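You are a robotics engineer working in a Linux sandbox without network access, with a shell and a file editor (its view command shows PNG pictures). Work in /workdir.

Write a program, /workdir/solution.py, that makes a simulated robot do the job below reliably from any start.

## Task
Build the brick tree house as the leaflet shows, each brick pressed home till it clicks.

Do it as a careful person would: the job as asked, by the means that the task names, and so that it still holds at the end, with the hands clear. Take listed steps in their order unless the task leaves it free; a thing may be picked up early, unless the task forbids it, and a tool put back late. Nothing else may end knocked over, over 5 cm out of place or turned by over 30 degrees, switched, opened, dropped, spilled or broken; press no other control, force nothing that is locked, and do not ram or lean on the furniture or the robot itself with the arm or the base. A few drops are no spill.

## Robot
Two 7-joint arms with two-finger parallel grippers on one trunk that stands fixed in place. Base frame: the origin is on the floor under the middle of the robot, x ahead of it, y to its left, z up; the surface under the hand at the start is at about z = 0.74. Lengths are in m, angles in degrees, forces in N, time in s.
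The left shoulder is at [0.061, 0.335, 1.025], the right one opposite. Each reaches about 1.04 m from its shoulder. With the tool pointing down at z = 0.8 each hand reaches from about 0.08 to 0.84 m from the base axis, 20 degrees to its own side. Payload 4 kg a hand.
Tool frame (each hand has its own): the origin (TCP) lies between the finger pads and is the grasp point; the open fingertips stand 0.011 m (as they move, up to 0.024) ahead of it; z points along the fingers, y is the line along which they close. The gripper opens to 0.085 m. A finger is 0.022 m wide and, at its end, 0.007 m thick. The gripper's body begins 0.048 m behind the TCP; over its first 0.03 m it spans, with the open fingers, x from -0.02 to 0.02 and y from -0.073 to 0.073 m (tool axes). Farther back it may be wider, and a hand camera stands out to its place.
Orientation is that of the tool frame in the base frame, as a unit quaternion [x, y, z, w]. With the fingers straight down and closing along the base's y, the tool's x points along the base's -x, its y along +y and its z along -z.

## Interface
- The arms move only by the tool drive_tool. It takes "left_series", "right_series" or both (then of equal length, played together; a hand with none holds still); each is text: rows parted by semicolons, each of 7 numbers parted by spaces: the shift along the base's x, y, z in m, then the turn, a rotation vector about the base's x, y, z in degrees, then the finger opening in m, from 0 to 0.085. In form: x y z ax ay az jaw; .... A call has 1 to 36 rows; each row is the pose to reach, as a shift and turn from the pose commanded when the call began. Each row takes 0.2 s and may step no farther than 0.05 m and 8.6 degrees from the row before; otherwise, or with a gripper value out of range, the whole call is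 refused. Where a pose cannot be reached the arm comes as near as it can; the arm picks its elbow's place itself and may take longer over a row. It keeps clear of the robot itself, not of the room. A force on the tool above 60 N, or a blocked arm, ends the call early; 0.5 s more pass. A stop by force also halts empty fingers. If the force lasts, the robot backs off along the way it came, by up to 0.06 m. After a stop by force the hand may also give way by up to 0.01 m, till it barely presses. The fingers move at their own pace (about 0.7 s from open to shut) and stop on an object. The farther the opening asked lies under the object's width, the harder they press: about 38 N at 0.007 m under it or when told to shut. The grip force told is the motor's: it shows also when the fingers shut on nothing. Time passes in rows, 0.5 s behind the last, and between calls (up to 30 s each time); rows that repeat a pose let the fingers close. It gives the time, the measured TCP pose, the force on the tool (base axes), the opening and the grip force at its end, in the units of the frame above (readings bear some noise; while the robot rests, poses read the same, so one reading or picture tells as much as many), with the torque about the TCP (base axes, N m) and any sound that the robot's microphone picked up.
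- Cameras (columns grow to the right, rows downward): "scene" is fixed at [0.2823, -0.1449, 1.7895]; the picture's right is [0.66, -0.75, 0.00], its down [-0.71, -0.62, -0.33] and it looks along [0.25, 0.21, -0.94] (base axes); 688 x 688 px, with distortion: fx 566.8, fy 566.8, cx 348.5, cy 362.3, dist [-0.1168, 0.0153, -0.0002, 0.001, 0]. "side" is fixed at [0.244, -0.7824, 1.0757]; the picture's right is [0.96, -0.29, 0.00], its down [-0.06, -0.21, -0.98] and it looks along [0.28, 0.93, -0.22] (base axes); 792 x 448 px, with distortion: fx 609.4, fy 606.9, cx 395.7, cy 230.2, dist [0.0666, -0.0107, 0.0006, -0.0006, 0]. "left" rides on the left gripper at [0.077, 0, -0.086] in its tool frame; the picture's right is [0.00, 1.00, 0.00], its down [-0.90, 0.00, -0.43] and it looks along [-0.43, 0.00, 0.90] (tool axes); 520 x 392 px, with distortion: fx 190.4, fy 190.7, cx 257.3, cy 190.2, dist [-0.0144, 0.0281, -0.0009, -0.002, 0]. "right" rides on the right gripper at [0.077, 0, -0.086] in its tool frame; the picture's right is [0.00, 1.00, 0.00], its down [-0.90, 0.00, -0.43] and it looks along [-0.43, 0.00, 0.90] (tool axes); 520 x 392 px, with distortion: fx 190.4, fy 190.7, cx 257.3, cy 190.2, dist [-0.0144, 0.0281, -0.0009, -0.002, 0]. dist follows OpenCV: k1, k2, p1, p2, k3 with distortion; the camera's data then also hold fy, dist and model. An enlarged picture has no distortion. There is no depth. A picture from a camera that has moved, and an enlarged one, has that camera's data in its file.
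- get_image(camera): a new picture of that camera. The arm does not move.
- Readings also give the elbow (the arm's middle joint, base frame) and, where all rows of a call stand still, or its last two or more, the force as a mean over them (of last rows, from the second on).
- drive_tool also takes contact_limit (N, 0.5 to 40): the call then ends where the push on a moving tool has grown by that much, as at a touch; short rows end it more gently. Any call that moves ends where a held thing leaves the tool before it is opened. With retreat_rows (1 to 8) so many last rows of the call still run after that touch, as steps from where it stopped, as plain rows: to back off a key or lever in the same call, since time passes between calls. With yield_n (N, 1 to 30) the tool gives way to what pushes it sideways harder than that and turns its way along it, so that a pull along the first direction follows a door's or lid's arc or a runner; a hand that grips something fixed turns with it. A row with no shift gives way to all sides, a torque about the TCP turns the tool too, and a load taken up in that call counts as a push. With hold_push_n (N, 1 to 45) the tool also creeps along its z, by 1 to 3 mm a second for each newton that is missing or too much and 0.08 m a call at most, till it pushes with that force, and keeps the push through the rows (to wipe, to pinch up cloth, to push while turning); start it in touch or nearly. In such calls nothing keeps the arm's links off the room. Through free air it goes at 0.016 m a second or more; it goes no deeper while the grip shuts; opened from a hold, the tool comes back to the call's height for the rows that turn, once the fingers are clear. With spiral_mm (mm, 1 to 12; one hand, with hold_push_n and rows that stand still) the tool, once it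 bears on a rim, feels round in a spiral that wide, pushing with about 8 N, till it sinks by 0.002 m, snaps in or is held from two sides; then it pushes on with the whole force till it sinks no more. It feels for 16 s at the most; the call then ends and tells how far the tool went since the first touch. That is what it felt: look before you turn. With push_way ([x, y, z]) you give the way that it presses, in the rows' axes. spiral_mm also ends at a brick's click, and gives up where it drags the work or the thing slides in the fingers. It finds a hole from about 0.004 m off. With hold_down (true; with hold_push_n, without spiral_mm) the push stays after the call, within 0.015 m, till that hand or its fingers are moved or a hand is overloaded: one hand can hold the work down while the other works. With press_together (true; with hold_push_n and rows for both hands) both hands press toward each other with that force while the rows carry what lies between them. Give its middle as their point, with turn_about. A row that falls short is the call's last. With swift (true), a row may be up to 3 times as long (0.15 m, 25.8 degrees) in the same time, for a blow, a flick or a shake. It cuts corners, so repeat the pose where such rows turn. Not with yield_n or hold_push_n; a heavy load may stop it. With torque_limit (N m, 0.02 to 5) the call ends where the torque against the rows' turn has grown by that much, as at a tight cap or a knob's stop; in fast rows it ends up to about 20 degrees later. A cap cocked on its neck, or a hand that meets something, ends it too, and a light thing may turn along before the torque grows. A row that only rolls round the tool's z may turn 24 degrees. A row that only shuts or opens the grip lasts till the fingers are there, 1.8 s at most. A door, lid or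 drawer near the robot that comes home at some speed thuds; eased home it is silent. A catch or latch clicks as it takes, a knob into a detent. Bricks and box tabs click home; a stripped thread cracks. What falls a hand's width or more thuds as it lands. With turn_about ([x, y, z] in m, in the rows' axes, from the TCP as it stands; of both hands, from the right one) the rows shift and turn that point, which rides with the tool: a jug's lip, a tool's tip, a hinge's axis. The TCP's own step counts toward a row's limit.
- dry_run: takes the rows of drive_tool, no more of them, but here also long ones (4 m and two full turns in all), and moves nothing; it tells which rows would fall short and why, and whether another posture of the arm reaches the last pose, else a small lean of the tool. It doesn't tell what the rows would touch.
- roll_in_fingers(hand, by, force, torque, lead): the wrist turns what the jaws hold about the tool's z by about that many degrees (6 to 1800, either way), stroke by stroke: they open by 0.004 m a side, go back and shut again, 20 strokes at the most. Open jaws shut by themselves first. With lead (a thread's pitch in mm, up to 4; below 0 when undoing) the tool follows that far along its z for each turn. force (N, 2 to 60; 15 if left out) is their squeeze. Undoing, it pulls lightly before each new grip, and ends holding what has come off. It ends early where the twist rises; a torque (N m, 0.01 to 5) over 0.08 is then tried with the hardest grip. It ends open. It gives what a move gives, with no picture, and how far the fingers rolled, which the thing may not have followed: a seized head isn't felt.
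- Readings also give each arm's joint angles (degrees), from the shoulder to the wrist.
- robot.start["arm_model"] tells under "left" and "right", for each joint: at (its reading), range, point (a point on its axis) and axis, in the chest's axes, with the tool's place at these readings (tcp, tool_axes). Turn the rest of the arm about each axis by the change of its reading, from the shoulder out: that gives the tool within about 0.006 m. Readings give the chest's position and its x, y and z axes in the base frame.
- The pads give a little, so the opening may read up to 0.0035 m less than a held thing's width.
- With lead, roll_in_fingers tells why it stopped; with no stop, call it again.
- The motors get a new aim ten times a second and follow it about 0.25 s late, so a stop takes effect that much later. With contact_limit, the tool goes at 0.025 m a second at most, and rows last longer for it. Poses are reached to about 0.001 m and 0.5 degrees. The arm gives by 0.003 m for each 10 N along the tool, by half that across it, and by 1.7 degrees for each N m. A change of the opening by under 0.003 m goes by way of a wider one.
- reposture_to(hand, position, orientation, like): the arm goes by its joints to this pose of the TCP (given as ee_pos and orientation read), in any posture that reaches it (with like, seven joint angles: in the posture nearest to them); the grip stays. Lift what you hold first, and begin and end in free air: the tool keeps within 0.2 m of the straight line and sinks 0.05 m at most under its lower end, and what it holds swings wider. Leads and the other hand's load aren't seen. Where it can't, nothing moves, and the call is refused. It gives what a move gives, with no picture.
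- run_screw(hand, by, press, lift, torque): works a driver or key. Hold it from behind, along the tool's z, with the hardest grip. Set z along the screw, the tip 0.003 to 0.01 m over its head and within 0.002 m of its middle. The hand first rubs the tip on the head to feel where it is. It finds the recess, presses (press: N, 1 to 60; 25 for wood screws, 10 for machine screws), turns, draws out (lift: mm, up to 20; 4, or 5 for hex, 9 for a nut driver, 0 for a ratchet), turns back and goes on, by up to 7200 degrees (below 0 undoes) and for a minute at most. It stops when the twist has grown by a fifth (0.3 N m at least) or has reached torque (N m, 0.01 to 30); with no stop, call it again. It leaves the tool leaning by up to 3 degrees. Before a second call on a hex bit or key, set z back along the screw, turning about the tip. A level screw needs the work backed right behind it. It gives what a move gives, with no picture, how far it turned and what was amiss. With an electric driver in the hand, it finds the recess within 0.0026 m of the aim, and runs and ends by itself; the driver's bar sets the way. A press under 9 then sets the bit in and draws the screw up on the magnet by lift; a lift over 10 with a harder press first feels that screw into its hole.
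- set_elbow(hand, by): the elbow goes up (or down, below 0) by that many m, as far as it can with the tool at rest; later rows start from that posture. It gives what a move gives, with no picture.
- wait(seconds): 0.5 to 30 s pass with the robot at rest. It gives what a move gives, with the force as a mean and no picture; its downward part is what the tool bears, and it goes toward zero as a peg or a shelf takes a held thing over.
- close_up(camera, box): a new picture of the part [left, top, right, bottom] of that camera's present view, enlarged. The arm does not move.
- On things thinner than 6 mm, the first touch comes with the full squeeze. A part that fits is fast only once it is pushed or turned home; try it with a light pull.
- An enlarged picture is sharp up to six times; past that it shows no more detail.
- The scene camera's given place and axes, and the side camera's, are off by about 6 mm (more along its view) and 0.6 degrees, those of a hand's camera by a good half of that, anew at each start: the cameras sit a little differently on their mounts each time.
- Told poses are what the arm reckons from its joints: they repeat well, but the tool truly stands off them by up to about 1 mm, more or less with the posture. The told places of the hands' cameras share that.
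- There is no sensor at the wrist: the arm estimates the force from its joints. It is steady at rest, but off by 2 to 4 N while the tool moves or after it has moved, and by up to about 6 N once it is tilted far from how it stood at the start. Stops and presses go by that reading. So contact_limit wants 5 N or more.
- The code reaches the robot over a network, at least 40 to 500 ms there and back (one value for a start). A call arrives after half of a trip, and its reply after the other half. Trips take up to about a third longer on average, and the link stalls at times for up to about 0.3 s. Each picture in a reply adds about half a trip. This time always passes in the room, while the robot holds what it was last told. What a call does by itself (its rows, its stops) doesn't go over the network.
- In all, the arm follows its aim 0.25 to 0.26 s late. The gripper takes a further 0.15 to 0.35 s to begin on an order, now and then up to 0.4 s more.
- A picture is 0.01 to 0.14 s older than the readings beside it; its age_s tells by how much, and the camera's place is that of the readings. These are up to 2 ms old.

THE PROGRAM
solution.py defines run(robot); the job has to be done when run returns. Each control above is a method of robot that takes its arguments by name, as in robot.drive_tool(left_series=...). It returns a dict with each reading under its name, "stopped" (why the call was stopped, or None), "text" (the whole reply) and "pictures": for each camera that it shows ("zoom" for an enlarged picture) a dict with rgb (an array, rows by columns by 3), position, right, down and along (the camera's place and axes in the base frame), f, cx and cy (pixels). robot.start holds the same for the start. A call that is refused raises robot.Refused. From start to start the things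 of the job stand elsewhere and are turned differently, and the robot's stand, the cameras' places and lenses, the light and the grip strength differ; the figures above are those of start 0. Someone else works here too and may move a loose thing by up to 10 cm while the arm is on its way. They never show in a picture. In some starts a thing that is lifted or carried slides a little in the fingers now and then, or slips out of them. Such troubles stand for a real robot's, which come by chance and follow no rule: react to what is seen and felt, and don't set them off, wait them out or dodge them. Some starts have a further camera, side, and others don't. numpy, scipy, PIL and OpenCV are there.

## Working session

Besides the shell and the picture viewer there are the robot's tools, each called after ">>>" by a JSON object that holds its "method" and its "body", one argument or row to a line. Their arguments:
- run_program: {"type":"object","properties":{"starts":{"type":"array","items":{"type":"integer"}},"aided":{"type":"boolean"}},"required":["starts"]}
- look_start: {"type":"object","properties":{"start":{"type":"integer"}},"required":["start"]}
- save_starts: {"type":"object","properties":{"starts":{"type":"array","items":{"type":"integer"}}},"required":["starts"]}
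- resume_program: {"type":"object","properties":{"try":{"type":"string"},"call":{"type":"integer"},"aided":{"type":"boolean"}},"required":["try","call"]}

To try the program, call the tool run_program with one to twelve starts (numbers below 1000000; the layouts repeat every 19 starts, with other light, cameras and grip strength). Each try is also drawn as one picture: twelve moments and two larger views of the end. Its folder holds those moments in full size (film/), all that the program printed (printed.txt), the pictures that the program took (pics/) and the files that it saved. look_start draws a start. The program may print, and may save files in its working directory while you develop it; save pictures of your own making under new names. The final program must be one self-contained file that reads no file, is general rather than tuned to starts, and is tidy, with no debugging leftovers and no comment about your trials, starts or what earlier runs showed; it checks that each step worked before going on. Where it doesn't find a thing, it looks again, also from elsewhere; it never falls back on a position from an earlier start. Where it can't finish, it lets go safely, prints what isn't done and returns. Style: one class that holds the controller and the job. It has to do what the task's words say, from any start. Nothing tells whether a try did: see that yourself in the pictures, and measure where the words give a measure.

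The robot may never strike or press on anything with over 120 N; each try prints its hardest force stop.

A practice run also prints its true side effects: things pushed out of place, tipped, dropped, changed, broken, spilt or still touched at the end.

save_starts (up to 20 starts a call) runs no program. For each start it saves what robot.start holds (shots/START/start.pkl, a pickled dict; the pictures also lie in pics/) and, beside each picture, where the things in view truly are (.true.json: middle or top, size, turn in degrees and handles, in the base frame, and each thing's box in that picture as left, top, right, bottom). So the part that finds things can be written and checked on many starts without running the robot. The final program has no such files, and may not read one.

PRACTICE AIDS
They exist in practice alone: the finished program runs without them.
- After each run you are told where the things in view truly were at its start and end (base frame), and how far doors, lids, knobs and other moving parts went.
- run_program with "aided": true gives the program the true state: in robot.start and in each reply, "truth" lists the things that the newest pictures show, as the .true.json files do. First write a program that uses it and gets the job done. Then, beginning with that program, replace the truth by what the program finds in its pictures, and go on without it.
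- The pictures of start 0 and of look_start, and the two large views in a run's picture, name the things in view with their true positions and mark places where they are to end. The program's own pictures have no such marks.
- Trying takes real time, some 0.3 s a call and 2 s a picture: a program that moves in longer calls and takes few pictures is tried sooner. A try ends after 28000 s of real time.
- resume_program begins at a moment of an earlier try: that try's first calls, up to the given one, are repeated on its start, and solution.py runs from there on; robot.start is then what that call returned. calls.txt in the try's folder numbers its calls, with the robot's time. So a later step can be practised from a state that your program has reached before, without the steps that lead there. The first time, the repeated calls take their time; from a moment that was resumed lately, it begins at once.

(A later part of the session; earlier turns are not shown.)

>>> {"method": "run_program", "body": {
  "starts": [23,24,25,26,27,30,33,34,35,36,37,22],
  "aided": true
}}

```text
start 23: the program ran to its end; ended at 865 s after 480 calls; force stops 0; side effects: none; picture: runs/019_start23/film.png
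truly, at the start (base frame, m): green base plate middle [0.516, 0.204, 0.756], turned -34.0 degrees; brown two-by-two brick middle [0.521, 0.353, 0.763], turned -30.0 degrees; brown two-by-two brick middle [0.532, 0.598, 0.763], turned 23.0 degrees; brown two-by-two brick middle [0.764, 0.219, 0.763], turned -107.0 degrees; brown two-by-two brick middle [0.513, 0.534, 0.763], turned 150.0 degrees; orange two-by-eight building plate middle [0.601, -0.16, 0.756], turned -113.0 degrees; red two-by-four brick middle [0.672, 0.152, 0.763], turned 113.0 degrees; brown two-by-two brick middle [0.768, 0.516, 0.763], turned -67.0 degrees; yellow two-by-two brick middle [0.708, 0.34, 0.763], turned 111.0 degrees; red two-by-two brick middle [0.483, 0.041, 0.763], turned -163.0 degrees; brown two-by-two brick middle [0.769, 0.665, 0.763], turned 9.0 degrees; blue two-by-two sloped brick middle [0.532, 0.67, 0.763], turned 2.0 degrees; blue two-by-two sloped brick middle [0.662, 0.013, 0.763], turned 138.0 degrees; green two-by-six brick middle [0.616, 0.614, 0.763], turned -55.0 degrees; light green two-by-four brick middle [0.797, -0.09, 0.763], turned 89.0 degrees; green two-by-two brick middle [0.69, -0.185, 0.763], turned -74.0 degrees
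truly, at the end (base frame, m): green base plate middle [0.584, 0.205, 0.756], turned -32.0 degrees; brown two-by-two brick middle [0.625, 0.179, 0.769], turned -32.0 degrees; brown two-by-two brick middle [0.544, 0.231, 0.769], turned -33.0 degrees; brown two-by-two brick middle [0.544, 0.231, 0.788], turned -123.0 degrees; brown two-by-two brick middle [0.625, 0.179, 0.788], turned 148.0 degrees; orange two-by-eight building plate middle [0.584, 0.205, 0.801], turned -32.0 degrees; red two-by-four brick middle [0.611, 0.188, 0.814], turned 148.0 degrees; brown two-by-two brick middle [0.544, 0.231, 0.814], turned -122.0 degrees; yellow two-by-two brick middle [0.625, 0.179, 0.833], turned 58.0 degrees; red two-by-two brick middle [0.483, 0.041, 0.763], turned -163.0 degrees; brown two-by-two brick middle [0.769, 0.665, 0.763], turned 9.0 degrees; blue two-by-two sloped brick middle [0.532, 0.67, 0.763], turned 2.0 degrees; blue two-by-two sloped brick middle [0.663, 0.013, 0.763], turned 138.0 degrees; green two-by-six brick middle [0.616, 0.614, 0.763], turned -55.0 degrees; light green two-by-four brick middle [0.797, -0.09, 0.763], turned 89.0 degrees; green two-by-two brick middle [0.69, -0.185, 0.763], turned -74.0 degrees
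Trying again: the right hand wouldn't get there.
Trying again: the base plate is not in sight.
Trying again: the base plate is not in sight.
Trying again: the base plate is not in sight.
Trying again: the base plate is not in sight.
Trying again: the base plate is not in sight.
Stopped: the next step won't succeed. Not built in: red 2x2, brown 2x2, blue slope, blue slope, green 2x6, light green 2x4, green 2x2.
real 1236 cpu 204 sim 865 pics 89 calls 480

start 24: the program ran to its end; ended at 696 s after 520 calls; force stops 0; side effects: none; picture: runs/019_start24/film.png
truly, at the start (base frame, m): green base plate middle [0.724, 0.251, 0.756], turned 8.0 degrees; brown two-by-two brick middle [0.454, 0.305, 0.757], turned -124.0 degrees; brown two-by-two brick middle [0.557, 0.648, 0.763], turned 5.0 degrees; brown two-by-two brick middle [0.784, 0.057, 0.763], turned 83.0 degrees; brown two-by-two brick middle [0.651, 0.56, 0.763], turned 177.0 degrees; orange two-by-eight building plate middle [0.626, 0.101, 0.756], turned 86.0 degrees; red two-by-four brick middle [0.507, 0.004, 0.763], turned 132.0 degrees; brown two-by-two brick middle [0.559, 0.223, 0.763], turned 122.0 degrees; yellow two-by-two brick middle [0.717, 0.454, 0.763], turned 77.0 degrees; red two-by-two brick middle [0.487, 0.133, 0.763], turned 35.0 degrees; brown two-by-two brick middle [0.546, 0.307, 0.763], turned 46.0 degrees; blue two-by-two sloped brick middle [0.57, 0.467, 0.763], turned -159.0 degrees; blue two-by-two sloped brick middle [0.554, -0.089, 0.763], turned -64.0 degrees; green two-by-six brick middle [0.513, 0.398, 0.763], turned 101.0 degrees; light green two-by-four brick middle [0.627, -0.157, 0.763], turned -10.0 degrees; green two-by-two brick middle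 [0.783, -0.077, 0.763], turned 27.0 degrees
truly, at the end (base frame, m): green base plate middle [0.654, 0.241, 0.756], turned 9.0 degrees; brown two-by-two brick middle [0.701, 0.248, 0.833], turned -81.0 degrees; brown two-by-two brick middle [0.701, 0.248, 0.769], turned 9.0 degrees; brown two-by-two brick middle [0.701, 0.248, 0.814], turned 99.0 degrees; brown two-by-two brick middle [0.607, 0.234, 0.769], turned -171.0 degrees; orange two-by-eight building plate middle [0.654, 0.241, 0.801], turned -171.0 degrees; red two-by-four brick middle [0.622, 0.237, 0.814], turned -171.0 degrees; brown two-by-two brick middle [0.607, 0.234, 0.788], turned -171.0 degrees; yellow two-by-two brick middle [0.607, 0.234, 0.833], turned 99.0 degrees; red two-by-two brick middle [0.638, 0.239, 0.833], turned 99.0 degrees; brown two-by-two brick middle [0.701, 0.248, 0.788], turned 99.0 degrees; blue two-by-two sloped brick middle [0.606, 0.234, 0.852], turned -171.0 degrees; blue two-by-two sloped brick middle [0.638, 0.239, 0.852], turned 9.0 degrees; green two-by-six brick middle [0.701, 0.248, 0.852], turned -171.0 degrees; light green two-by-four brick middle [0.702, 0.248, 0.872], turned 9.0 degrees; green two-by-two brick middle [0.701, 0.248, 0.891], turned 99.0 degrees
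Trying again: the right hand wouldn't get there.
The tree house is built: every part clicked home and was seen in its place.
real 1059 cpu 92 sim 696 pics 93 calls 520

start 25: the program ran to its end; ended at 739 s after 578 calls; force stops 0; side effects: none; picture: runs/019_start25/film.png
truly, at the start (base frame, m): green base plate middle [0.551, 0.22, 0.756], turned 122.0 degrees; brown two-by-two brick middle [0.476, 0.461, 0.76], turned 132.0 degrees; brown two-by-two brick middle [0.662, 0.5, 0.763], turned 63.0 degrees; brown two-by-two brick middle [0.49, -0.069, 0.763], turned 50.0 degrees; brown two-by-two brick middle [0.563, 0.409, 0.763], turned 126.0 degrees; orange two-by-eight building plate middle [0.718, -0.032, 0.756], turned -102.0 degrees; red two-by-four brick middle [0.613, 0.059, 0.763], turned -35.0 degrees; brown two-by-two brick middle [0.652, 0.619, 0.763], turned -20.0 degrees; yellow two-by-two brick middle [0.501, 0.542, 0.763], turned 151.0 degrees; red two-by-two brick middle [0.604, -0.188, 0.763], turned -5.0 degrees; brown two-by-two brick middle [0.739, 0.485, 0.763], turned -5.0 degrees; blue two-by-two sloped brick middle [0.716, 0.632, 0.763], turned -108.0 degrees; blue two-by-two sloped brick middle [0.796, 0.102, 0.763], turned -119.0 degrees; green two-by-six brick middle [0.672, 0.411, 0.763], turned -30.0 degrees; light green two-by-four brick middle [0.626, -0.106, 0.763], turned -64.0 degrees; green two-by-two brick middle [0.746, 0.286, 0.763], turned 93.0 degrees
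truly, at the end (base frame, m): green base plate middle [0.55, 0.219, 0.756], turned 122.0 degrees; brown two-by-two brick middle [0.525, 0.26, 0.833], turned 31.0 degrees; brown two-by-two brick middle [0.575, 0.178, 0.788], turned 32.0 degrees; brown two-by-two brick middle [0.575, 0.178, 0.769], turned 32.0 degrees; brown two-by-two brick middle [0.525, 0.26, 0.769], turned 32.0 degrees; orange two-by-eight building plate middle [0.55, 0.219, 0.801], turned -58.0 degrees; red two-by-four brick middle [0.567, 0.192, 0.814], turned -58.0 degrees; brown two-by-two brick middle [0.525, 0.26, 0.814], turned -148.0 degrees; yellow two-by-two brick middle [0.575, 0.178, 0.833], turned 32.0 degrees; red two-by-two brick middle [0.559, 0.205, 0.833], turned -58.0 degrees; brown two-by-two brick middle [0.525, 0.26, 0.788], turned -58.0 degrees; blue two-by-two sloped brick middle [0.575, 0.178, 0.852], turned -58.0 degrees; blue two-by-two sloped brick middle [0.559, 0.205, 0.852], turned 122.0 degrees; green two-by-six brick middle [0.525, 0.26, 0.852], turned -59.0 degrees; light green two-by-four brick middle [0.525, 0.259, 0.871], turned -59.0 degrees; green two-by-two brick middle [0.525, 0.259, 0.891], turned 31.0 degrees
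Trying again: the right hand wouldn't get there.
Trying again: the left hand wouldn't get there.
The tree house is built: every part clicked home and was seen in its place.
real 1169 cpu 116 sim 739 pics 108 calls 578

start 26: the program ran to its end; ended at 596 s after 379 calls; force stops 0; side effects: none; picture: runs/019_start26/film.png
truly, at the start (base frame, m): green base plate middle [0.686, 0.196, 0.756], turned 97.0 degrees; brown two-by-two brick middle [0.63, 0.541, 0.763], turned 16.0 degrees; brown two-by-two brick middle [0.557, 0.578, 0.763], turned -101.0 degrees; brown two-by-two brick middle [0.651, -0.224, 0.763], turned 24.0 degrees; brown two-by-two brick middle [0.808, 0.178, 0.763], turned -146.0 degrees; orange two-by-eight building plate middle [0.764, 0.003, 0.756], turned -72.0 degrees; red two-by-four brick middle [0.685, -0.146, 0.763], turned 105.0 degrees; brown two-by-two brick middle [0.751, 0.472, 0.763], turned -166.0 degrees; yellow two-by-two brick middle [0.543, 0.207, 0.763], turned 72.0 degrees; red two-by-two brick middle [0.468, -0.027, 0.756], turned -115.0 degrees; brown two-by-two brick middle [0.581, 0.326, 0.763], turned 110.0 degrees; blue two-by-two sloped brick middle [0.478, 0.496, 0.759], turned -37.0 degrees; blue two-by-two sloped brick middle [0.829, 0.112, 0.763], turned 92.0 degrees; green two-by-six brick middle [0.523, 0.418, 0.763], turned 179.0 degrees; light green two-by-four brick middle [0.757, -0.257, 0.763], turned -122.0 degrees; green two-by-two brick middle [0.58, -0.036, 0.763], turned -94.0 degrees
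truly, at the end (base frame, m): green base plate middle [0.687, 0.194, 0.756], turned 97.0 degrees; brown two-by-two brick middle [0.693, 0.147, 0.769], turned -83.0 degrees; brown two-by-two brick middle [0.693, 0.147, 0.788], turned 97.0 degrees; brown two-by-two brick middle [0.651, -0.224, 0.763], turned 24.0 degrees; brown two-by-two brick middle [0.808, 0.178, 0.763], turned -146.0 degrees; orange two-by-eight building plate middle [0.687, 0.194, 0.801], turned -83.0 degrees; red two-by-four brick middle [0.569, 0.117, 0.763], turned 140.0 degrees; brown two-by-two brick middle [0.682, 0.242, 0.788], turned 97.0 degrees; yellow two-by-two brick middle [0.543, 0.207, 0.763], turned 72.0 degrees; red two-by-two brick middle [0.464, -0.025, 0.752], turned -115.0 degrees; brown two-by-two brick middle [0.682, 0.242, 0.769], turned 97.0 degrees; blue two-by-two sloped brick middle [0.477, 0.496, 0.759], turned -37.0 degrees; blue two-by-two sloped brick middle [0.829, 0.112, 0.763], turned 92.0 degrees; green two-by-six brick middle [0.523, 0.418, 0.763], turned 179.0 degrees; light green two-by-four brick middle [0.757, -0.257, 0.763], turned -122.0 degrees; green two-by-two brick middle [0.58, -0.036, 0.763], turned -94.0 degrees
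Trying again: the left hand wouldn't get there.
Trying again: the red 2x4 has to be gripped anew.
Trying again: the left hand wouldn't get there.
Trying again: the red 2x4 has to be gripped anew.
Trying again: the red 2x4 has to be gripped anew.
Trying again: the red 2x4 has to be gripped anew.
Stopped: the next step won't succeed. Not built in: red 2x4, brown 2x2, yellow 2x2, red 2x2, brown 2x2, blue slope, blue slope, green 2x6, light green 2x4, green 2x2.
real 896 cpu 97 sim 596 pics 69 calls 379

start 27: the program ran to its end; ended at 861 s after 624 calls; force stops 0; side effects: none; picture: runs/019_start27/film.png
truly, at the start (base frame, m): green base plate middle [0.634, 0.162, 0.756], turned -175.0 degrees; brown two-by-two brick middle [0.472, 0.34, 0.759], turned -55.0 degrees; brown two-by-two brick middle [0.621, 0.582, 0.763], turned 106.0 degrees; brown two-by-two brick middle [0.753, -0.178, 0.763], turned -30.0 degrees; brown two-by-two brick middle [0.833, 0.189, 0.763], turned -82.0 degrees; orange two-by-eight building plate middle [0.545, -0.194, 0.756], turned 103.0 degrees; red two-by-four brick middle [0.673, -0.189, 0.763], turned -166.0 degrees; brown two-by-two brick middle [0.463, 0.191, 0.752], turned -7.0 degrees; yellow two-by-two brick middle [0.472, 0.25, 0.759], turned 118.0 degrees; red two-by-two brick middle [0.713, -0.022, 0.763], turned -159.0 degrees; brown two-by-two brick middle [0.543, 0.322, 0.763], turned 64.0 degrees; blue two-by-two sloped brick middle [0.698, 0.529, 0.763], turned -71.0 degrees; blue two-by-two sloped brick middle [0.723, -0.277, 0.763], turned -50.0 degrees; green two-by-six brick middle [0.49, 0.415, 0.763], turned 147.0 degrees; light green two-by-four brick middle [0.785, 0.068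, 0.763], turned -158.0 degrees; green two-by-two brick middle [0.668, 0.253, 0.763], turned 122.0 degrees
truly, at the end (base frame, m): green base plate middle [0.635, 0.161, 0.756], turned -175.0 degrees; brown two-by-two brick middle [0.683, 0.166, 0.814], turned -85.0 degrees; brown two-by-two brick middle [0.683, 0.166, 0.769], turned -175.0 degrees; brown two-by-two brick middle [0.683, 0.166, 0.833], turned 5.0 degrees; brown two-by-two brick middle [0.683, 0.166, 0.788], turned -85.0 degrees; orange two-by-eight building plate middle [0.635, 0.161, 0.801], turned -175.0 degrees; red two-by-four brick middle [0.603, 0.158, 0.814], turned -175.0 degrees; brown two-by-two brick middle [0.587, 0.157, 0.788], turned 95.0 degrees; yellow two-by-two brick middle [0.587, 0.157, 0.833], turned 5.0 degrees; red two-by-two brick middle [0.619, 0.16, 0.833], turned -85.0 degrees; brown two-by-two brick middle [0.587, 0.157, 0.769], turned 95.0 degrees; blue two-by-two sloped brick middle [0.587, 0.157, 0.852], turned -175.0 degrees; blue two-by-two sloped brick middle [0.619, 0.16, 0.852], turned 5.0 degrees; green two-by-six brick middle [0.683, 0.166, 0.852], turned -175.0 degrees; light green two-by-four brick middle [0.683, 0.165, 0.871], turned -175.0 degrees; green two-by-two brick middle [0.683, 0.165, 0.891], turned 95.0 degrees
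Trying again: the right hand wouldn't get there.
Trying again: the right hand wouldn't get there.
Trying again: the red 2x4 is not between the fingers.
Trying again: the right hand wouldn't get there.
The tree house is built: every part clicked home and was seen in its place.
real 1324 cpu 151 sim 861 pics 114 calls 624

start 30: the program ran to its end; ended at 862 s after 579 calls; force stops 0; side effects: none; picture: runs/019_start30/film.png
truly, at the start (base frame, m): green base plate middle [0.723, 0.095, 0.756], turned 161.0 degrees; brown two-by-two brick middle [0.509, 0.059, 0.763], turned -15.0 degrees; brown two-by-two brick middle [0.55, 0.437, 0.763], turned -167.0 degrees; brown two-by-two brick middle [0.614, -0.037, 0.763], turned -175.0 degrees; brown two-by-two brick middle [0.569, 0.299, 0.763], turned 71.0 degrees; orange two-by-eight building plate middle [0.801, -0.14, 0.756], turned -134.0 degrees; red two-by-four brick middle [0.473, 0.206, 0.76], turned 33.0 degrees; brown two-by-two brick middle [0.702, 0.293, 0.763], turned 89.0 degrees; yellow two-by-two brick middle [0.58, 0.077, 0.763], turned -15.0 degrees; red two-by-two brick middle [0.634, -0.144, 0.763], turned 175.0 degrees; brown two-by-two brick middle [0.61, 0.453, 0.763], turned -51.0 degrees; blue two-by-two sloped brick middle [0.561, 0.188, 0.763], turned -21.0 degrees; blue two-by-two sloped brick middle [0.581, -0.229, 0.763], turned 61.0 degrees; green two-by-six brick middle [0.779, 0.479, 0.763], turned -1.0 degrees; light green two-by-four brick middle [0.494, -0.068, 0.763], turned 13.0 degrees; green two-by-two brick middle [0.51, -0.169, 0.763], turned 100.0 degrees
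truly, at the end (base frame, m): green base plate middle [0.629, 0.149, 0.756], turned 161.0 degrees; brown two-by-two brick middle [0.675, 0.134, 0.788], turned -19.0 degrees; brown two-by-two brick middle [0.584, 0.165, 0.769], turned 161.0 degrees; brown two-by-two brick middle [0.584, 0.165, 0.814], turned -109.0 degrees; brown two-by-two brick middle [0.584, 0.165, 0.788], turned 71.0 degrees; orange two-by-eight building plate middle [0.629, 0.149, 0.801], turned 161.0 degrees; red two-by-four brick middle [0.659, 0.139, 0.814], turned 161.0 degrees; brown two-by-two brick middle [0.675, 0.134, 0.769], turned 71.0 degrees; yellow two-by-two brick middle [0.675, 0.134, 0.833], turned -19.0 degrees; red two-by-two brick middle [0.644, 0.144, 0.833], turned 161.0 degrees; brown two-by-two brick middle [0.584, 0.165, 0.833], turned -19.0 degrees; blue two-by-two sloped brick middle [0.675, 0.134, 0.852], turned -19.0 degrees; blue two-by-two sloped brick middle [0.644, 0.144, 0.852], turned 161.0 degrees; green two-by-six brick middle [0.584, 0.165, 0.852], turned -19.0 degrees; light green two-by-four brick middle [0.584, 0.164, 0.872], turned -19.0 degrees; green two-by-two brick middle [0.584, 0.164, 0.891], turned 161.0 degrees
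Trying again: the right hand wouldn't get there.
Trying again: the left hand wouldn't get there.
The tree house is built: every part clicked home and was seen in its place.
real 1196 cpu 113 sim 862 pics 107 calls 579

start 33: the program ran to its end; ended at 908 s after 485 calls; force stops 0; side effects: none; picture: runs/019_start33/film.png
truly, at the start (base frame, m): green base plate middle [0.525, 0.088, 0.756], turned 5.0 degrees; brown two-by-two brick middle [0.787, 0.262, 0.763], turned 62.0 degrees; brown two-by-two brick middle [0.727, 0.429, 0.763], turned -7.0 degrees; brown two-by-two brick middle [0.772, -0.097, 0.763], turned 90.0 degrees; brown two-by-two brick middle [0.557, 0.525, 0.763], turned 94.0 degrees; orange two-by-eight building plate middle [0.755, 0.072, 0.756], turned 51.0 degrees; red two-by-four brick middle [0.489, -0.073, 0.763], turned 171.0 degrees; brown two-by-two brick middle [0.498, 0.302, 0.763], turned -82.0 degrees; yellow two-by-two brick middle [0.53, 0.201, 0.763], turned 123.0 degrees; red two-by-two brick middle [0.627, -0.072, 0.763], turned -13.0 degrees; brown two-by-two brick middle [0.73, 0.338, 0.763], turned 103.0 degrees; blue two-by-two sloped brick middle [0.785, 0.197, 0.763], turned -11.0 degrees; blue two-by-two sloped brick middle [0.697, -0.083, 0.763], turned 83.0 degrees; green two-by-six brick middle [0.678, 0.23, 0.763], turned -147.0 degrees; light green two-by-four brick middle [0.562, -0.176, 0.763], turned 127.0 degrees; green two-by-two brick middle [0.667, -0.018, 0.763], turned -39.0 degrees
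truly, at the end (base frame, m): green base plate middle [0.58, 0.089, 0.756], turned 0.0 degrees; brown two-by-two brick middle [0.787, 0.262, 0.763], turned 62.0 degrees; brown two-by-two brick middle [0.532, 0.089, 0.788], turned 1.0 degrees; brown two-by-two brick middle [0.772, -0.097, 0.763], turned 90.0 degrees; brown two-by-two brick middle [0.532, 0.089, 0.769], turned 91.0 degrees; orange two-by-eight building plate middle [0.58, 0.089, 0.801], turned -179.0 degrees; red two-by-four brick middle [0.489, -0.073, 0.763], turned 171.0 degrees; brown two-by-two brick middle [0.628, 0.089, 0.769], turned -89.0 degrees; yellow two-by-two brick middle [0.53, 0.201, 0.763], turned 123.0 degrees; red two-by-two brick middle [0.627, -0.072, 0.763], turned -13.0 degrees; brown two-by-two brick middle [0.628, 0.089, 0.788], turned 91.0 degrees; blue two-by-two sloped brick middle [0.785, 0.197, 0.763], turned -11.0 degrees; blue two-by-two sloped brick middle [0.697, -0.083, 0.763], turned 83.0 degrees; green two-by-six brick middle [0.678, 0.23, 0.763], turned -147.0 degrees; light green two-by-four brick middle [0.562, -0.176, 0.763], turned 127.0 degrees; green two-by-two brick middle [0.667, -0.018, 0.763], turned -39.0 degrees
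Trying again: the right hand wouldn't get there.
Trying again: the base plate is not in sight.
Trying again: the base plate is not in sight.
Trying again: the base plate is not in sight.
Trying again: the base plate is not in sight.
Trying again: the left hand wouldn't get there.
Trying again: the base plate is not in sight.
Trying again: the base plate is not in sight.
Trying again: the base plate is not in sight.
Trying again: the base plate is not in sight.
Stopped: the next step won't succeed. Not built in: red 2x4, brown 2x2, yellow 2x2, red 2x2, brown 2x2, blue slope, blue slope, green 2x6, light green 2x4, green 2x2.
real 1316 cpu 236 sim 908 pics 87 calls 485

start 34: the program ran to its end; ended at 813 s after 492 calls; force stops 0; side effects: none; picture: runs/019_start34/film.png
truly, at the start (base frame, m): green base plate middle [0.525, 0.094, 0.756], turned 133.0 degrees; brown two-by-two brick middle [0.808, -0.02, 0.763], turned 122.0 degrees; brown two-by-two brick middle [0.657, 0.471, 0.763], turned -161.0 degrees; brown two-by-two brick middle [0.754, -0.102, 0.763], turned 166.0 degrees; brown two-by-two brick middle [0.722, 0.207, 0.763], turned 58.0 degrees; orange two-by-eight building plate middle [0.55, -0.338, 0.756], turned 13.0 degrees; red two-by-four brick middle [0.815, -0.118, 0.763], turned 68.0 degrees; brown two-by-two brick middle [0.747, 0.104, 0.763], turned 174.0 degrees; yellow two-by-two brick middle [0.465, 0.369, 0.757], turned -166.0 degrees; red two-by-two brick middle [0.717, -0.042, 0.763], turned 146.0 degrees; brown two-by-two brick middle [0.521, 0.261, 0.763], turned 168.0 degrees; blue two-by-two sloped brick middle [0.645, 0.349, 0.763], turned -155.0 degrees; blue two-by-two sloped brick middle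 [0.709, -0.157, 0.763], turned -28.0 degrees; green two-by-six brick middle [0.783, 0.404, 0.763], turned -103.0 degrees; light green two-by-four brick middle [0.733, -0.357, 0.763], turned -65.0 degrees; green two-by-two brick middle [0.496, -0.124, 0.763], turned 40.0 degrees
truly, at the end (base frame, m): green base plate middle [0.586, 0.089, 0.756], turned 133.0 degrees; brown two-by-two brick middle [0.808, -0.02, 0.763], turned 122.0 degrees; brown two-by-two brick middle [0.618, 0.054, 0.788], turned -137.0 degrees; brown two-by-two brick middle [0.754, -0.102, 0.763], turned 166.0 degrees; brown two-by-two brick middle [0.618, 0.054, 0.769], turned 43.0 degrees; orange two-by-eight building plate middle [0.586, 0.089, 0.801], turned 133.0 degrees; red two-by-four brick middle [0.54, 0.43, 0.763], turned 140.0 degrees; brown two-by-two brick middle [0.553, 0.124, 0.788], turned 133.0 degrees; yellow two-by-two brick middle [0.465, 0.369, 0.757], turned -166.0 degrees; red two-by-two brick middle [0.717, -0.042, 0.763], turned 146.0 degrees; brown two-by-two brick middle [0.553, 0.124, 0.769], turned 133.0 degrees; blue two-by-two sloped brick middle [0.645, 0.349, 0.763], turned -155.0 degrees; blue two-by-two sloped brick middle [0.709, -0.157, 0.763], turned -28.0 degrees; green two-by-six brick middle [0.783, 0.404, 0.763], turned -103.0 degrees; light green two-by-four brick middle [0.733, -0.357, 0.763], turned -65.0 degrees; green two-by-two brick middle [0.496, -0.124, 0.763], turned 40.0 degrees
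Trying again: the right hand wouldn't get there.
Trying again: the left hand wouldn't get there.
Trying again: it found no way there; nothing moved.
Trying again: the base plate is not in sight.
Trying again: the base plate is not in sight.
Trying again: the base plate is not in sight.
Trying again: the left hand wouldn't get there.
Stopped: the next step won't succeed. Not built in: red 2x4, brown 2x2, yellow 2x2, red 2x2, brown 2x2, blue slope, blue slope, green 2x6, light green 2x4, green 2x2.
real 1286 cpu 255 sim 812 pics 101 calls 492

start 35: the program ran to its end; ended at 521 s after 310 calls; force stops 0; side effects: none; picture: runs/019_start35/film.png
truly, at the start (base frame, m): green base plate middle [0.619, 0.203, 0.756], turned 90.0 degrees; brown two-by-two brick middle [0.741, 0.41, 0.763], turned -78.0 degrees; brown two-by-two brick middle [0.491, 0.421, 0.763], turned 138.0 degrees; brown two-by-two brick middle [0.565, 0.007, 0.763], turned -121.0 degrees; brown two-by-two brick middle [0.699, 0.253, 0.763], turned -87.0 degrees; orange two-by-eight building plate middle [0.807, -0.014, 0.756], turned -53.0 degrees; red two-by-four brick middle [0.787, -0.157, 0.763], turned -179.0 degrees; brown two-by-two brick middle [0.817, 0.555, 0.763], turned -125.0 degrees; yellow two-by-two brick middle [0.713, 0.187, 0.763], turned 123.0 degrees; red two-by-two brick middle [0.572, -0.159, 0.763], turned 17.0 degrees; brown two-by-two brick middle [0.52, 0.61, 0.763], turned -159.0 degrees; blue two-by-two sloped brick middle [0.615, 0.357, 0.763], turned 178.0 degrees; blue two-by-two sloped brick middle [0.49, -0.044, 0.763], turned -6.0 degrees; green two-by-six brick middle [0.496, 0.273, 0.763], turned -146.0 degrees; light green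 two-by-four brick middle [0.714, 0.114, 0.763], turned 60.0 degrees; green two-by-two brick middle [0.471, 0.162, 0.757], turned 177.0 degrees
truly, at the end (base frame, m): green base plate middle [0.619, 0.203, 0.756], turned 90.0 degrees; brown two-by-two brick middle [0.741, 0.41, 0.763], turned -78.0 degrees; brown two-by-two brick middle [0.491, 0.421, 0.763], turned 138.0 degrees; brown two-by-two brick middle [0.565, 0.007, 0.763], turned -121.0 degrees; brown two-by-two brick middle [0.699, 0.253, 0.763], turned -87.0 degrees; orange two-by-eight building plate middle [0.807, -0.014, 0.756], turned -53.0 degrees; red two-by-four brick middle [0.787, -0.157, 0.763], turned -179.0 degrees; brown two-by-two brick middle [0.817, 0.555, 0.763], turned -125.0 degrees; yellow two-by-two brick middle [0.713, 0.187, 0.763], turned 123.0 degrees; red two-by-two brick middle [0.572, -0.159, 0.763], turned 17.0 degrees; brown two-by-two brick middle [0.52, 0.61, 0.763], turned -159.0 degrees; blue two-by-two sloped brick middle [0.615, 0.357, 0.763], turned 178.0 degrees; blue two-by-two sloped brick middle [0.49, -0.044, 0.763], turned -6.0 degrees; green two-by-six brick middle [0.496, 0.273, 0.763], turned -146.0 degrees; light green two-by-four brick middle [0.714, 0.114, 0.763], turned 60.0 degrees; green two-by-two brick middle [0.471, 0.162, 0.757], turned 177.0 degrees
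Trying again: the right hand wouldn't get there.
Trying again: the left hand wouldn't get there.
Trying again: the base plate is not in sight.
Trying again: the base plate is not in sight.
Trying again: the base plate is not in sight.
Stopped: the next step won't succeed. Not built in: brown 2x2, brown 2x2, brown 2x2, brown 2x2, orange 2x8, red 2x4, brown 2x2, yellow 2x2, red 2x2, brown 2x2, blue slope, blue slope, green 2x6, light green 2x4, green 2x2.
real 730 cpu 139 sim 521 pics 79 calls 310

start 36: the program ran to its end; ended at 714 s after 543 calls; force stops 0; side effects: none; picture: runs/019_start36/film.png
truly, at the start (base frame, m): green base plate middle [0.713, 0.066, 0.756], turned 14.0 degrees; brown two-by-two brick middle [0.689, 0.329, 0.763], turned -119.0 degrees; brown two-by-two brick middle [0.771, 0.47, 0.763], turned 153.0 degrees; brown two-by-two brick middle [0.663, -0.312, 0.763], turned -129.0 degrees; brown two-by-two brick middle [0.687, 0.435, 0.763], turned -48.0 degrees; orange two-by-eight building plate middle [0.805, -0.066, 0.756], turned 18.0 degrees; red two-by-four brick middle [0.651, -0.171, 0.763], turned -88.0 degrees; brown two-by-two brick middle [0.525, 0.195, 0.763], turned -95.0 degrees; yellow two-by-two brick middle [0.711, 0.172, 0.763], turned -169.0 degrees; red two-by-two brick middle [0.471, 0.049, 0.758], turned -140.0 degrees; brown two-by-two brick middle [0.531, 0.064, 0.763], turned 117.0 degrees; blue two-by-two sloped brick middle [0.773, 0.253, 0.763], turned -12.0 degrees; blue two-by-two sloped brick middle [0.464, -0.116, 0.757], turned -114.0 degrees; green two-by-six brick middle [0.513, 0.387, 0.763], turned 1.0 degrees; light green two-by-four brick middle [0.728, -0.2, 0.763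], turned 29.0 degrees; green two-by-two brick middle [0.504, -0.185, 0.763], turned 27.0 degrees
truly, at the end (base frame, m): green base plate middle [0.58, -0.052, 0.756], turned 13.0 degrees; brown two-by-two brick middle [0.627, -0.041, 0.769], turned -77.0 degrees; brown two-by-two brick middle [0.627, -0.041, 0.814], turned 103.0 degrees; brown two-by-two brick middle [0.627, -0.041, 0.833], turned -167.0 degrees; brown two-by-two brick middle [0.533, -0.063, 0.788], turned -77.0 degrees; orange two-by-eight building plate middle [0.58, -0.052, 0.801], turned 13.0 degrees; red two-by-four brick middle [0.549, -0.06, 0.814], turned -167.0 degrees; brown two-by-two brick middle [0.533, -0.063, 0.769], turned -77.0 degrees; yellow two-by-two brick middle [0.533, -0.063, 0.833], turned -167.0 degrees; red two-by-two brick middle [0.565, -0.056, 0.833], turned 103.0 degrees; brown two-by-two brick middle [0.627, -0.041, 0.788], turned 103.0 degrees; blue two-by-two sloped brick middle [0.533, -0.064, 0.852], turned -167.0 degrees; blue two-by-two sloped brick middle [0.564, -0.056, 0.852], turned 13.0 degrees; green two-by-six brick middle [0.627, -0.041, 0.852], turned 13.0 degrees; light green two-by-four brick middle [0.627, -0.041, 0.872], turned 13.0 degrees; green two-by-two brick middle [0.627, -0.042, 0.891], turned 13.0 degrees
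Trying again: the right hand wouldn't get there.
Trying again: the brown 2x2 is not between the fingers.
Trying again: the left hand wouldn't get there.
The tree house is built: every part clicked home and was seen in its place.
real 1083 cpu 89 sim 714 pics 102 calls 543

start 37: the program ran to its end; ended at 1006 s after 652 calls; force stops 0; side effects: none; picture: runs/019_start37/film.png
truly, at the start (base frame, m): green base plate middle [0.707, 0.233, 0.756], turned 6.0 degrees; brown two-by-two brick middle [0.499, 0.383, 0.763], turned -157.0 degrees; brown two-by-two brick middle [0.487, 0.183, 0.763], turned -40.0 degrees; brown two-by-two brick middle [0.524, -0.186, 0.763], turned 43.0 degrees; brown two-by-two brick middle [0.68, 0.338, 0.763], turned 154.0 degrees; orange two-by-eight building plate middle [0.624, -0.259, 0.756], turned -166.0 degrees; red two-by-four brick middle [0.476, 0.005, 0.763], turned 51.0 degrees; brown two-by-two brick middle [0.741, 0.562, 0.763], turned -177.0 degrees; yellow two-by-two brick middle [0.545, 0.442, 0.763], turned -95.0 degrees; red two-by-two brick middle [0.74, 0.13, 0.763], turned 15.0 degrees; brown two-by-two brick middle [0.669, 0.541, 0.763], turned 48.0 degrees; blue two-by-two sloped brick middle [0.641, 0.399, 0.763], turned 0.0 degrees; blue two-by-two sloped brick middle [0.458, 0.101, 0.757], turned 88.0 degrees; green two-by-six brick middle [0.533, 0.301, 0.763], turned 55.0 degrees; light green two-by-four brick middle [0.586, 0.089, 0.763], turned -92.0 degrees; green two-by-two brick middle [0.779, -0.13, 0.763], turned 130.0 degrees
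truly, at the end (base frame, m): green base plate middle [0.657, 0.231, 0.756], turned 7.0 degrees; brown two-by-two brick middle [0.61, 0.225, 0.788], turned -173.0 degrees; brown two-by-two brick middle [0.61, 0.225, 0.769], turned 7.0 degrees; brown two-by-two brick middle [0.705, 0.236, 0.814], turned 97.0 degrees; brown two-by-two brick middle [0.705, 0.236, 0.788], turned -173.0 degrees; orange two-by-eight building plate middle [0.657, 0.231, 0.801], turned -173.0 degrees; red two-by-four brick middle [0.626, 0.227, 0.814], turned -173.0 degrees; brown two-by-two brick middle [0.705, 0.237, 0.833], turned -173.0 degrees; yellow two-by-two brick middle [0.61, 0.225, 0.833], turned -83.0 degrees; red two-by-two brick middle [0.642, 0.229, 0.833], turned 7.0 degrees; brown two-by-two brick middle [0.705, 0.236, 0.769], turned 7.0 degrees; blue two-by-two sloped brick middle [0.61, 0.225, 0.852], turned -173.0 degrees; blue two-by-two sloped brick middle [0.642, 0.229, 0.852], turned 7.0 degrees; green two-by-six brick middle [0.705, 0.237, 0.852], turned 7.0 degrees; light green two-by-four brick middle [0.705, 0.237, 0.872], turned 7.0 degrees; green two-by-two brick middle [0.705, 0.237, 0.891], turned -173.0 degrees
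Trying again: the right hand wouldn't get there.
Trying again: the left hand wouldn't get there.
Trying again: the left hand wouldn't get there.
The tree house is built: every part clicked home and was seen in its place.
real 1412 cpu 142 sim 1006 pics 124 calls 652

start 22: the program ran to its end; ended at 1248 s after 640 calls; force stops 0; side effects: none; picture: runs/019_start22/film.png
truly, at the start (base frame, m): green base plate middle [0.656, 0.232, 0.756], turned -76.0 degrees; brown two-by-two brick middle [0.46, 0.556, 0.756], turned -55.0 degrees; brown two-by-two brick middle [0.467, 0.471, 0.758], turned -118.0 degrees; brown two-by-two brick middle [0.661, -0.153, 0.763], turned 44.0 degrees; brown two-by-two brick middle [0.559, 0.397, 0.763], turned 133.0 degrees; orange two-by-eight building plate middle [0.743, 0.052, 0.756], turned -130.0 degrees; red two-by-four brick middle [0.792, 0.19, 0.763], turned -134.0 degrees; brown two-by-two brick middle [0.734, 0.401, 0.763], turned -48.0 degrees; yellow two-by-two brick middle [0.635, 0.52, 0.763], turned -60.0 degrees; red two-by-two brick middle [0.466, -0.057, 0.757], turned 92.0 degrees; brown two-by-two brick middle [0.812, 0.368, 0.763], turned -32.0 degrees; blue two-by-two sloped brick middle [0.768, 0.472, 0.763], turned 2.0 degrees; blue two-by-two sloped brick middle [0.637, -0.079, 0.763], turned 25.0 degrees; green two-by-six brick middle [0.49, 0.167, 0.763], turned -19.0 degrees; light green two-by-four brick middle [0.521, -0.05, 0.763], turned 90.0 degrees; green two-by-two brick middle [0.569, -0.167, 0.763], turned -135.0 degrees
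truly, at the end (base frame, m): green base plate middle [0.659, 0.239, 0.756], turned -81.0 degrees; brown two-by-two brick middle [0.46, 0.556, 0.756], turned -55.0 degrees; brown two-by-two brick middle [0.651, 0.287, 0.788], turned -171.0 degrees; brown two-by-two brick middle [0.651, 0.287, 0.814], turned -171.0 degrees; brown two-by-two brick middle [0.666, 0.192, 0.769], turned 99.0 degrees; orange two-by-eight building plate middle [0.659, 0.239, 0.801], turned -81.0 degrees; red two-by-four brick middle [0.664, 0.208, 0.814], turned 99.0 degrees; brown two-by-two brick middle [0.651, 0.287, 0.769], turned -171.0 degrees; yellow two-by-two brick middle [0.635, 0.52, 0.763], turned -60.0 degrees; red two-by-two brick middle [0.466, -0.057, 0.756], turned 91.0 degrees; brown two-by-two brick middle [0.666, 0.192, 0.788], turned -81.0 degrees; blue two-by-two sloped brick middle [0.768, 0.472, 0.763], turned 2.0 degrees; blue two-by-two sloped brick middle [0.637, -0.079, 0.763], turned 25.0 degrees; green two-by-six brick middle [0.49, 0.167, 0.763], turned -19.0 degrees; light green two-by-four brick middle [0.521, -0.05, 0.763], turned 90.0 degrees; green two-by-two brick middle [0.569, -0.167, 0.763], turned -135.0 degrees
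Trying again: the right hand wouldn't get there.
Trying again: the left hand wouldn't get there.
Trying again: the left hand wouldn't get there.
Trying again: the brown 2x2 is not between the fingers.
Trying again: the base plate is not in sight.
Trying again: the base plate is not in sight.
Trying again: the base plate is not in sight.
Trying again: the base plate is not in sight.
Trying again: the base plate is not in sight.
Stopped: the next step won't succeed. Not built in: yellow 2x2, red 2x2, brown 2x2, blue slope, blue slope, green 2x6, light green 2x4, green 2x2.
real 1820 cpu 318 sim 1248 pics 122 calls 640
```

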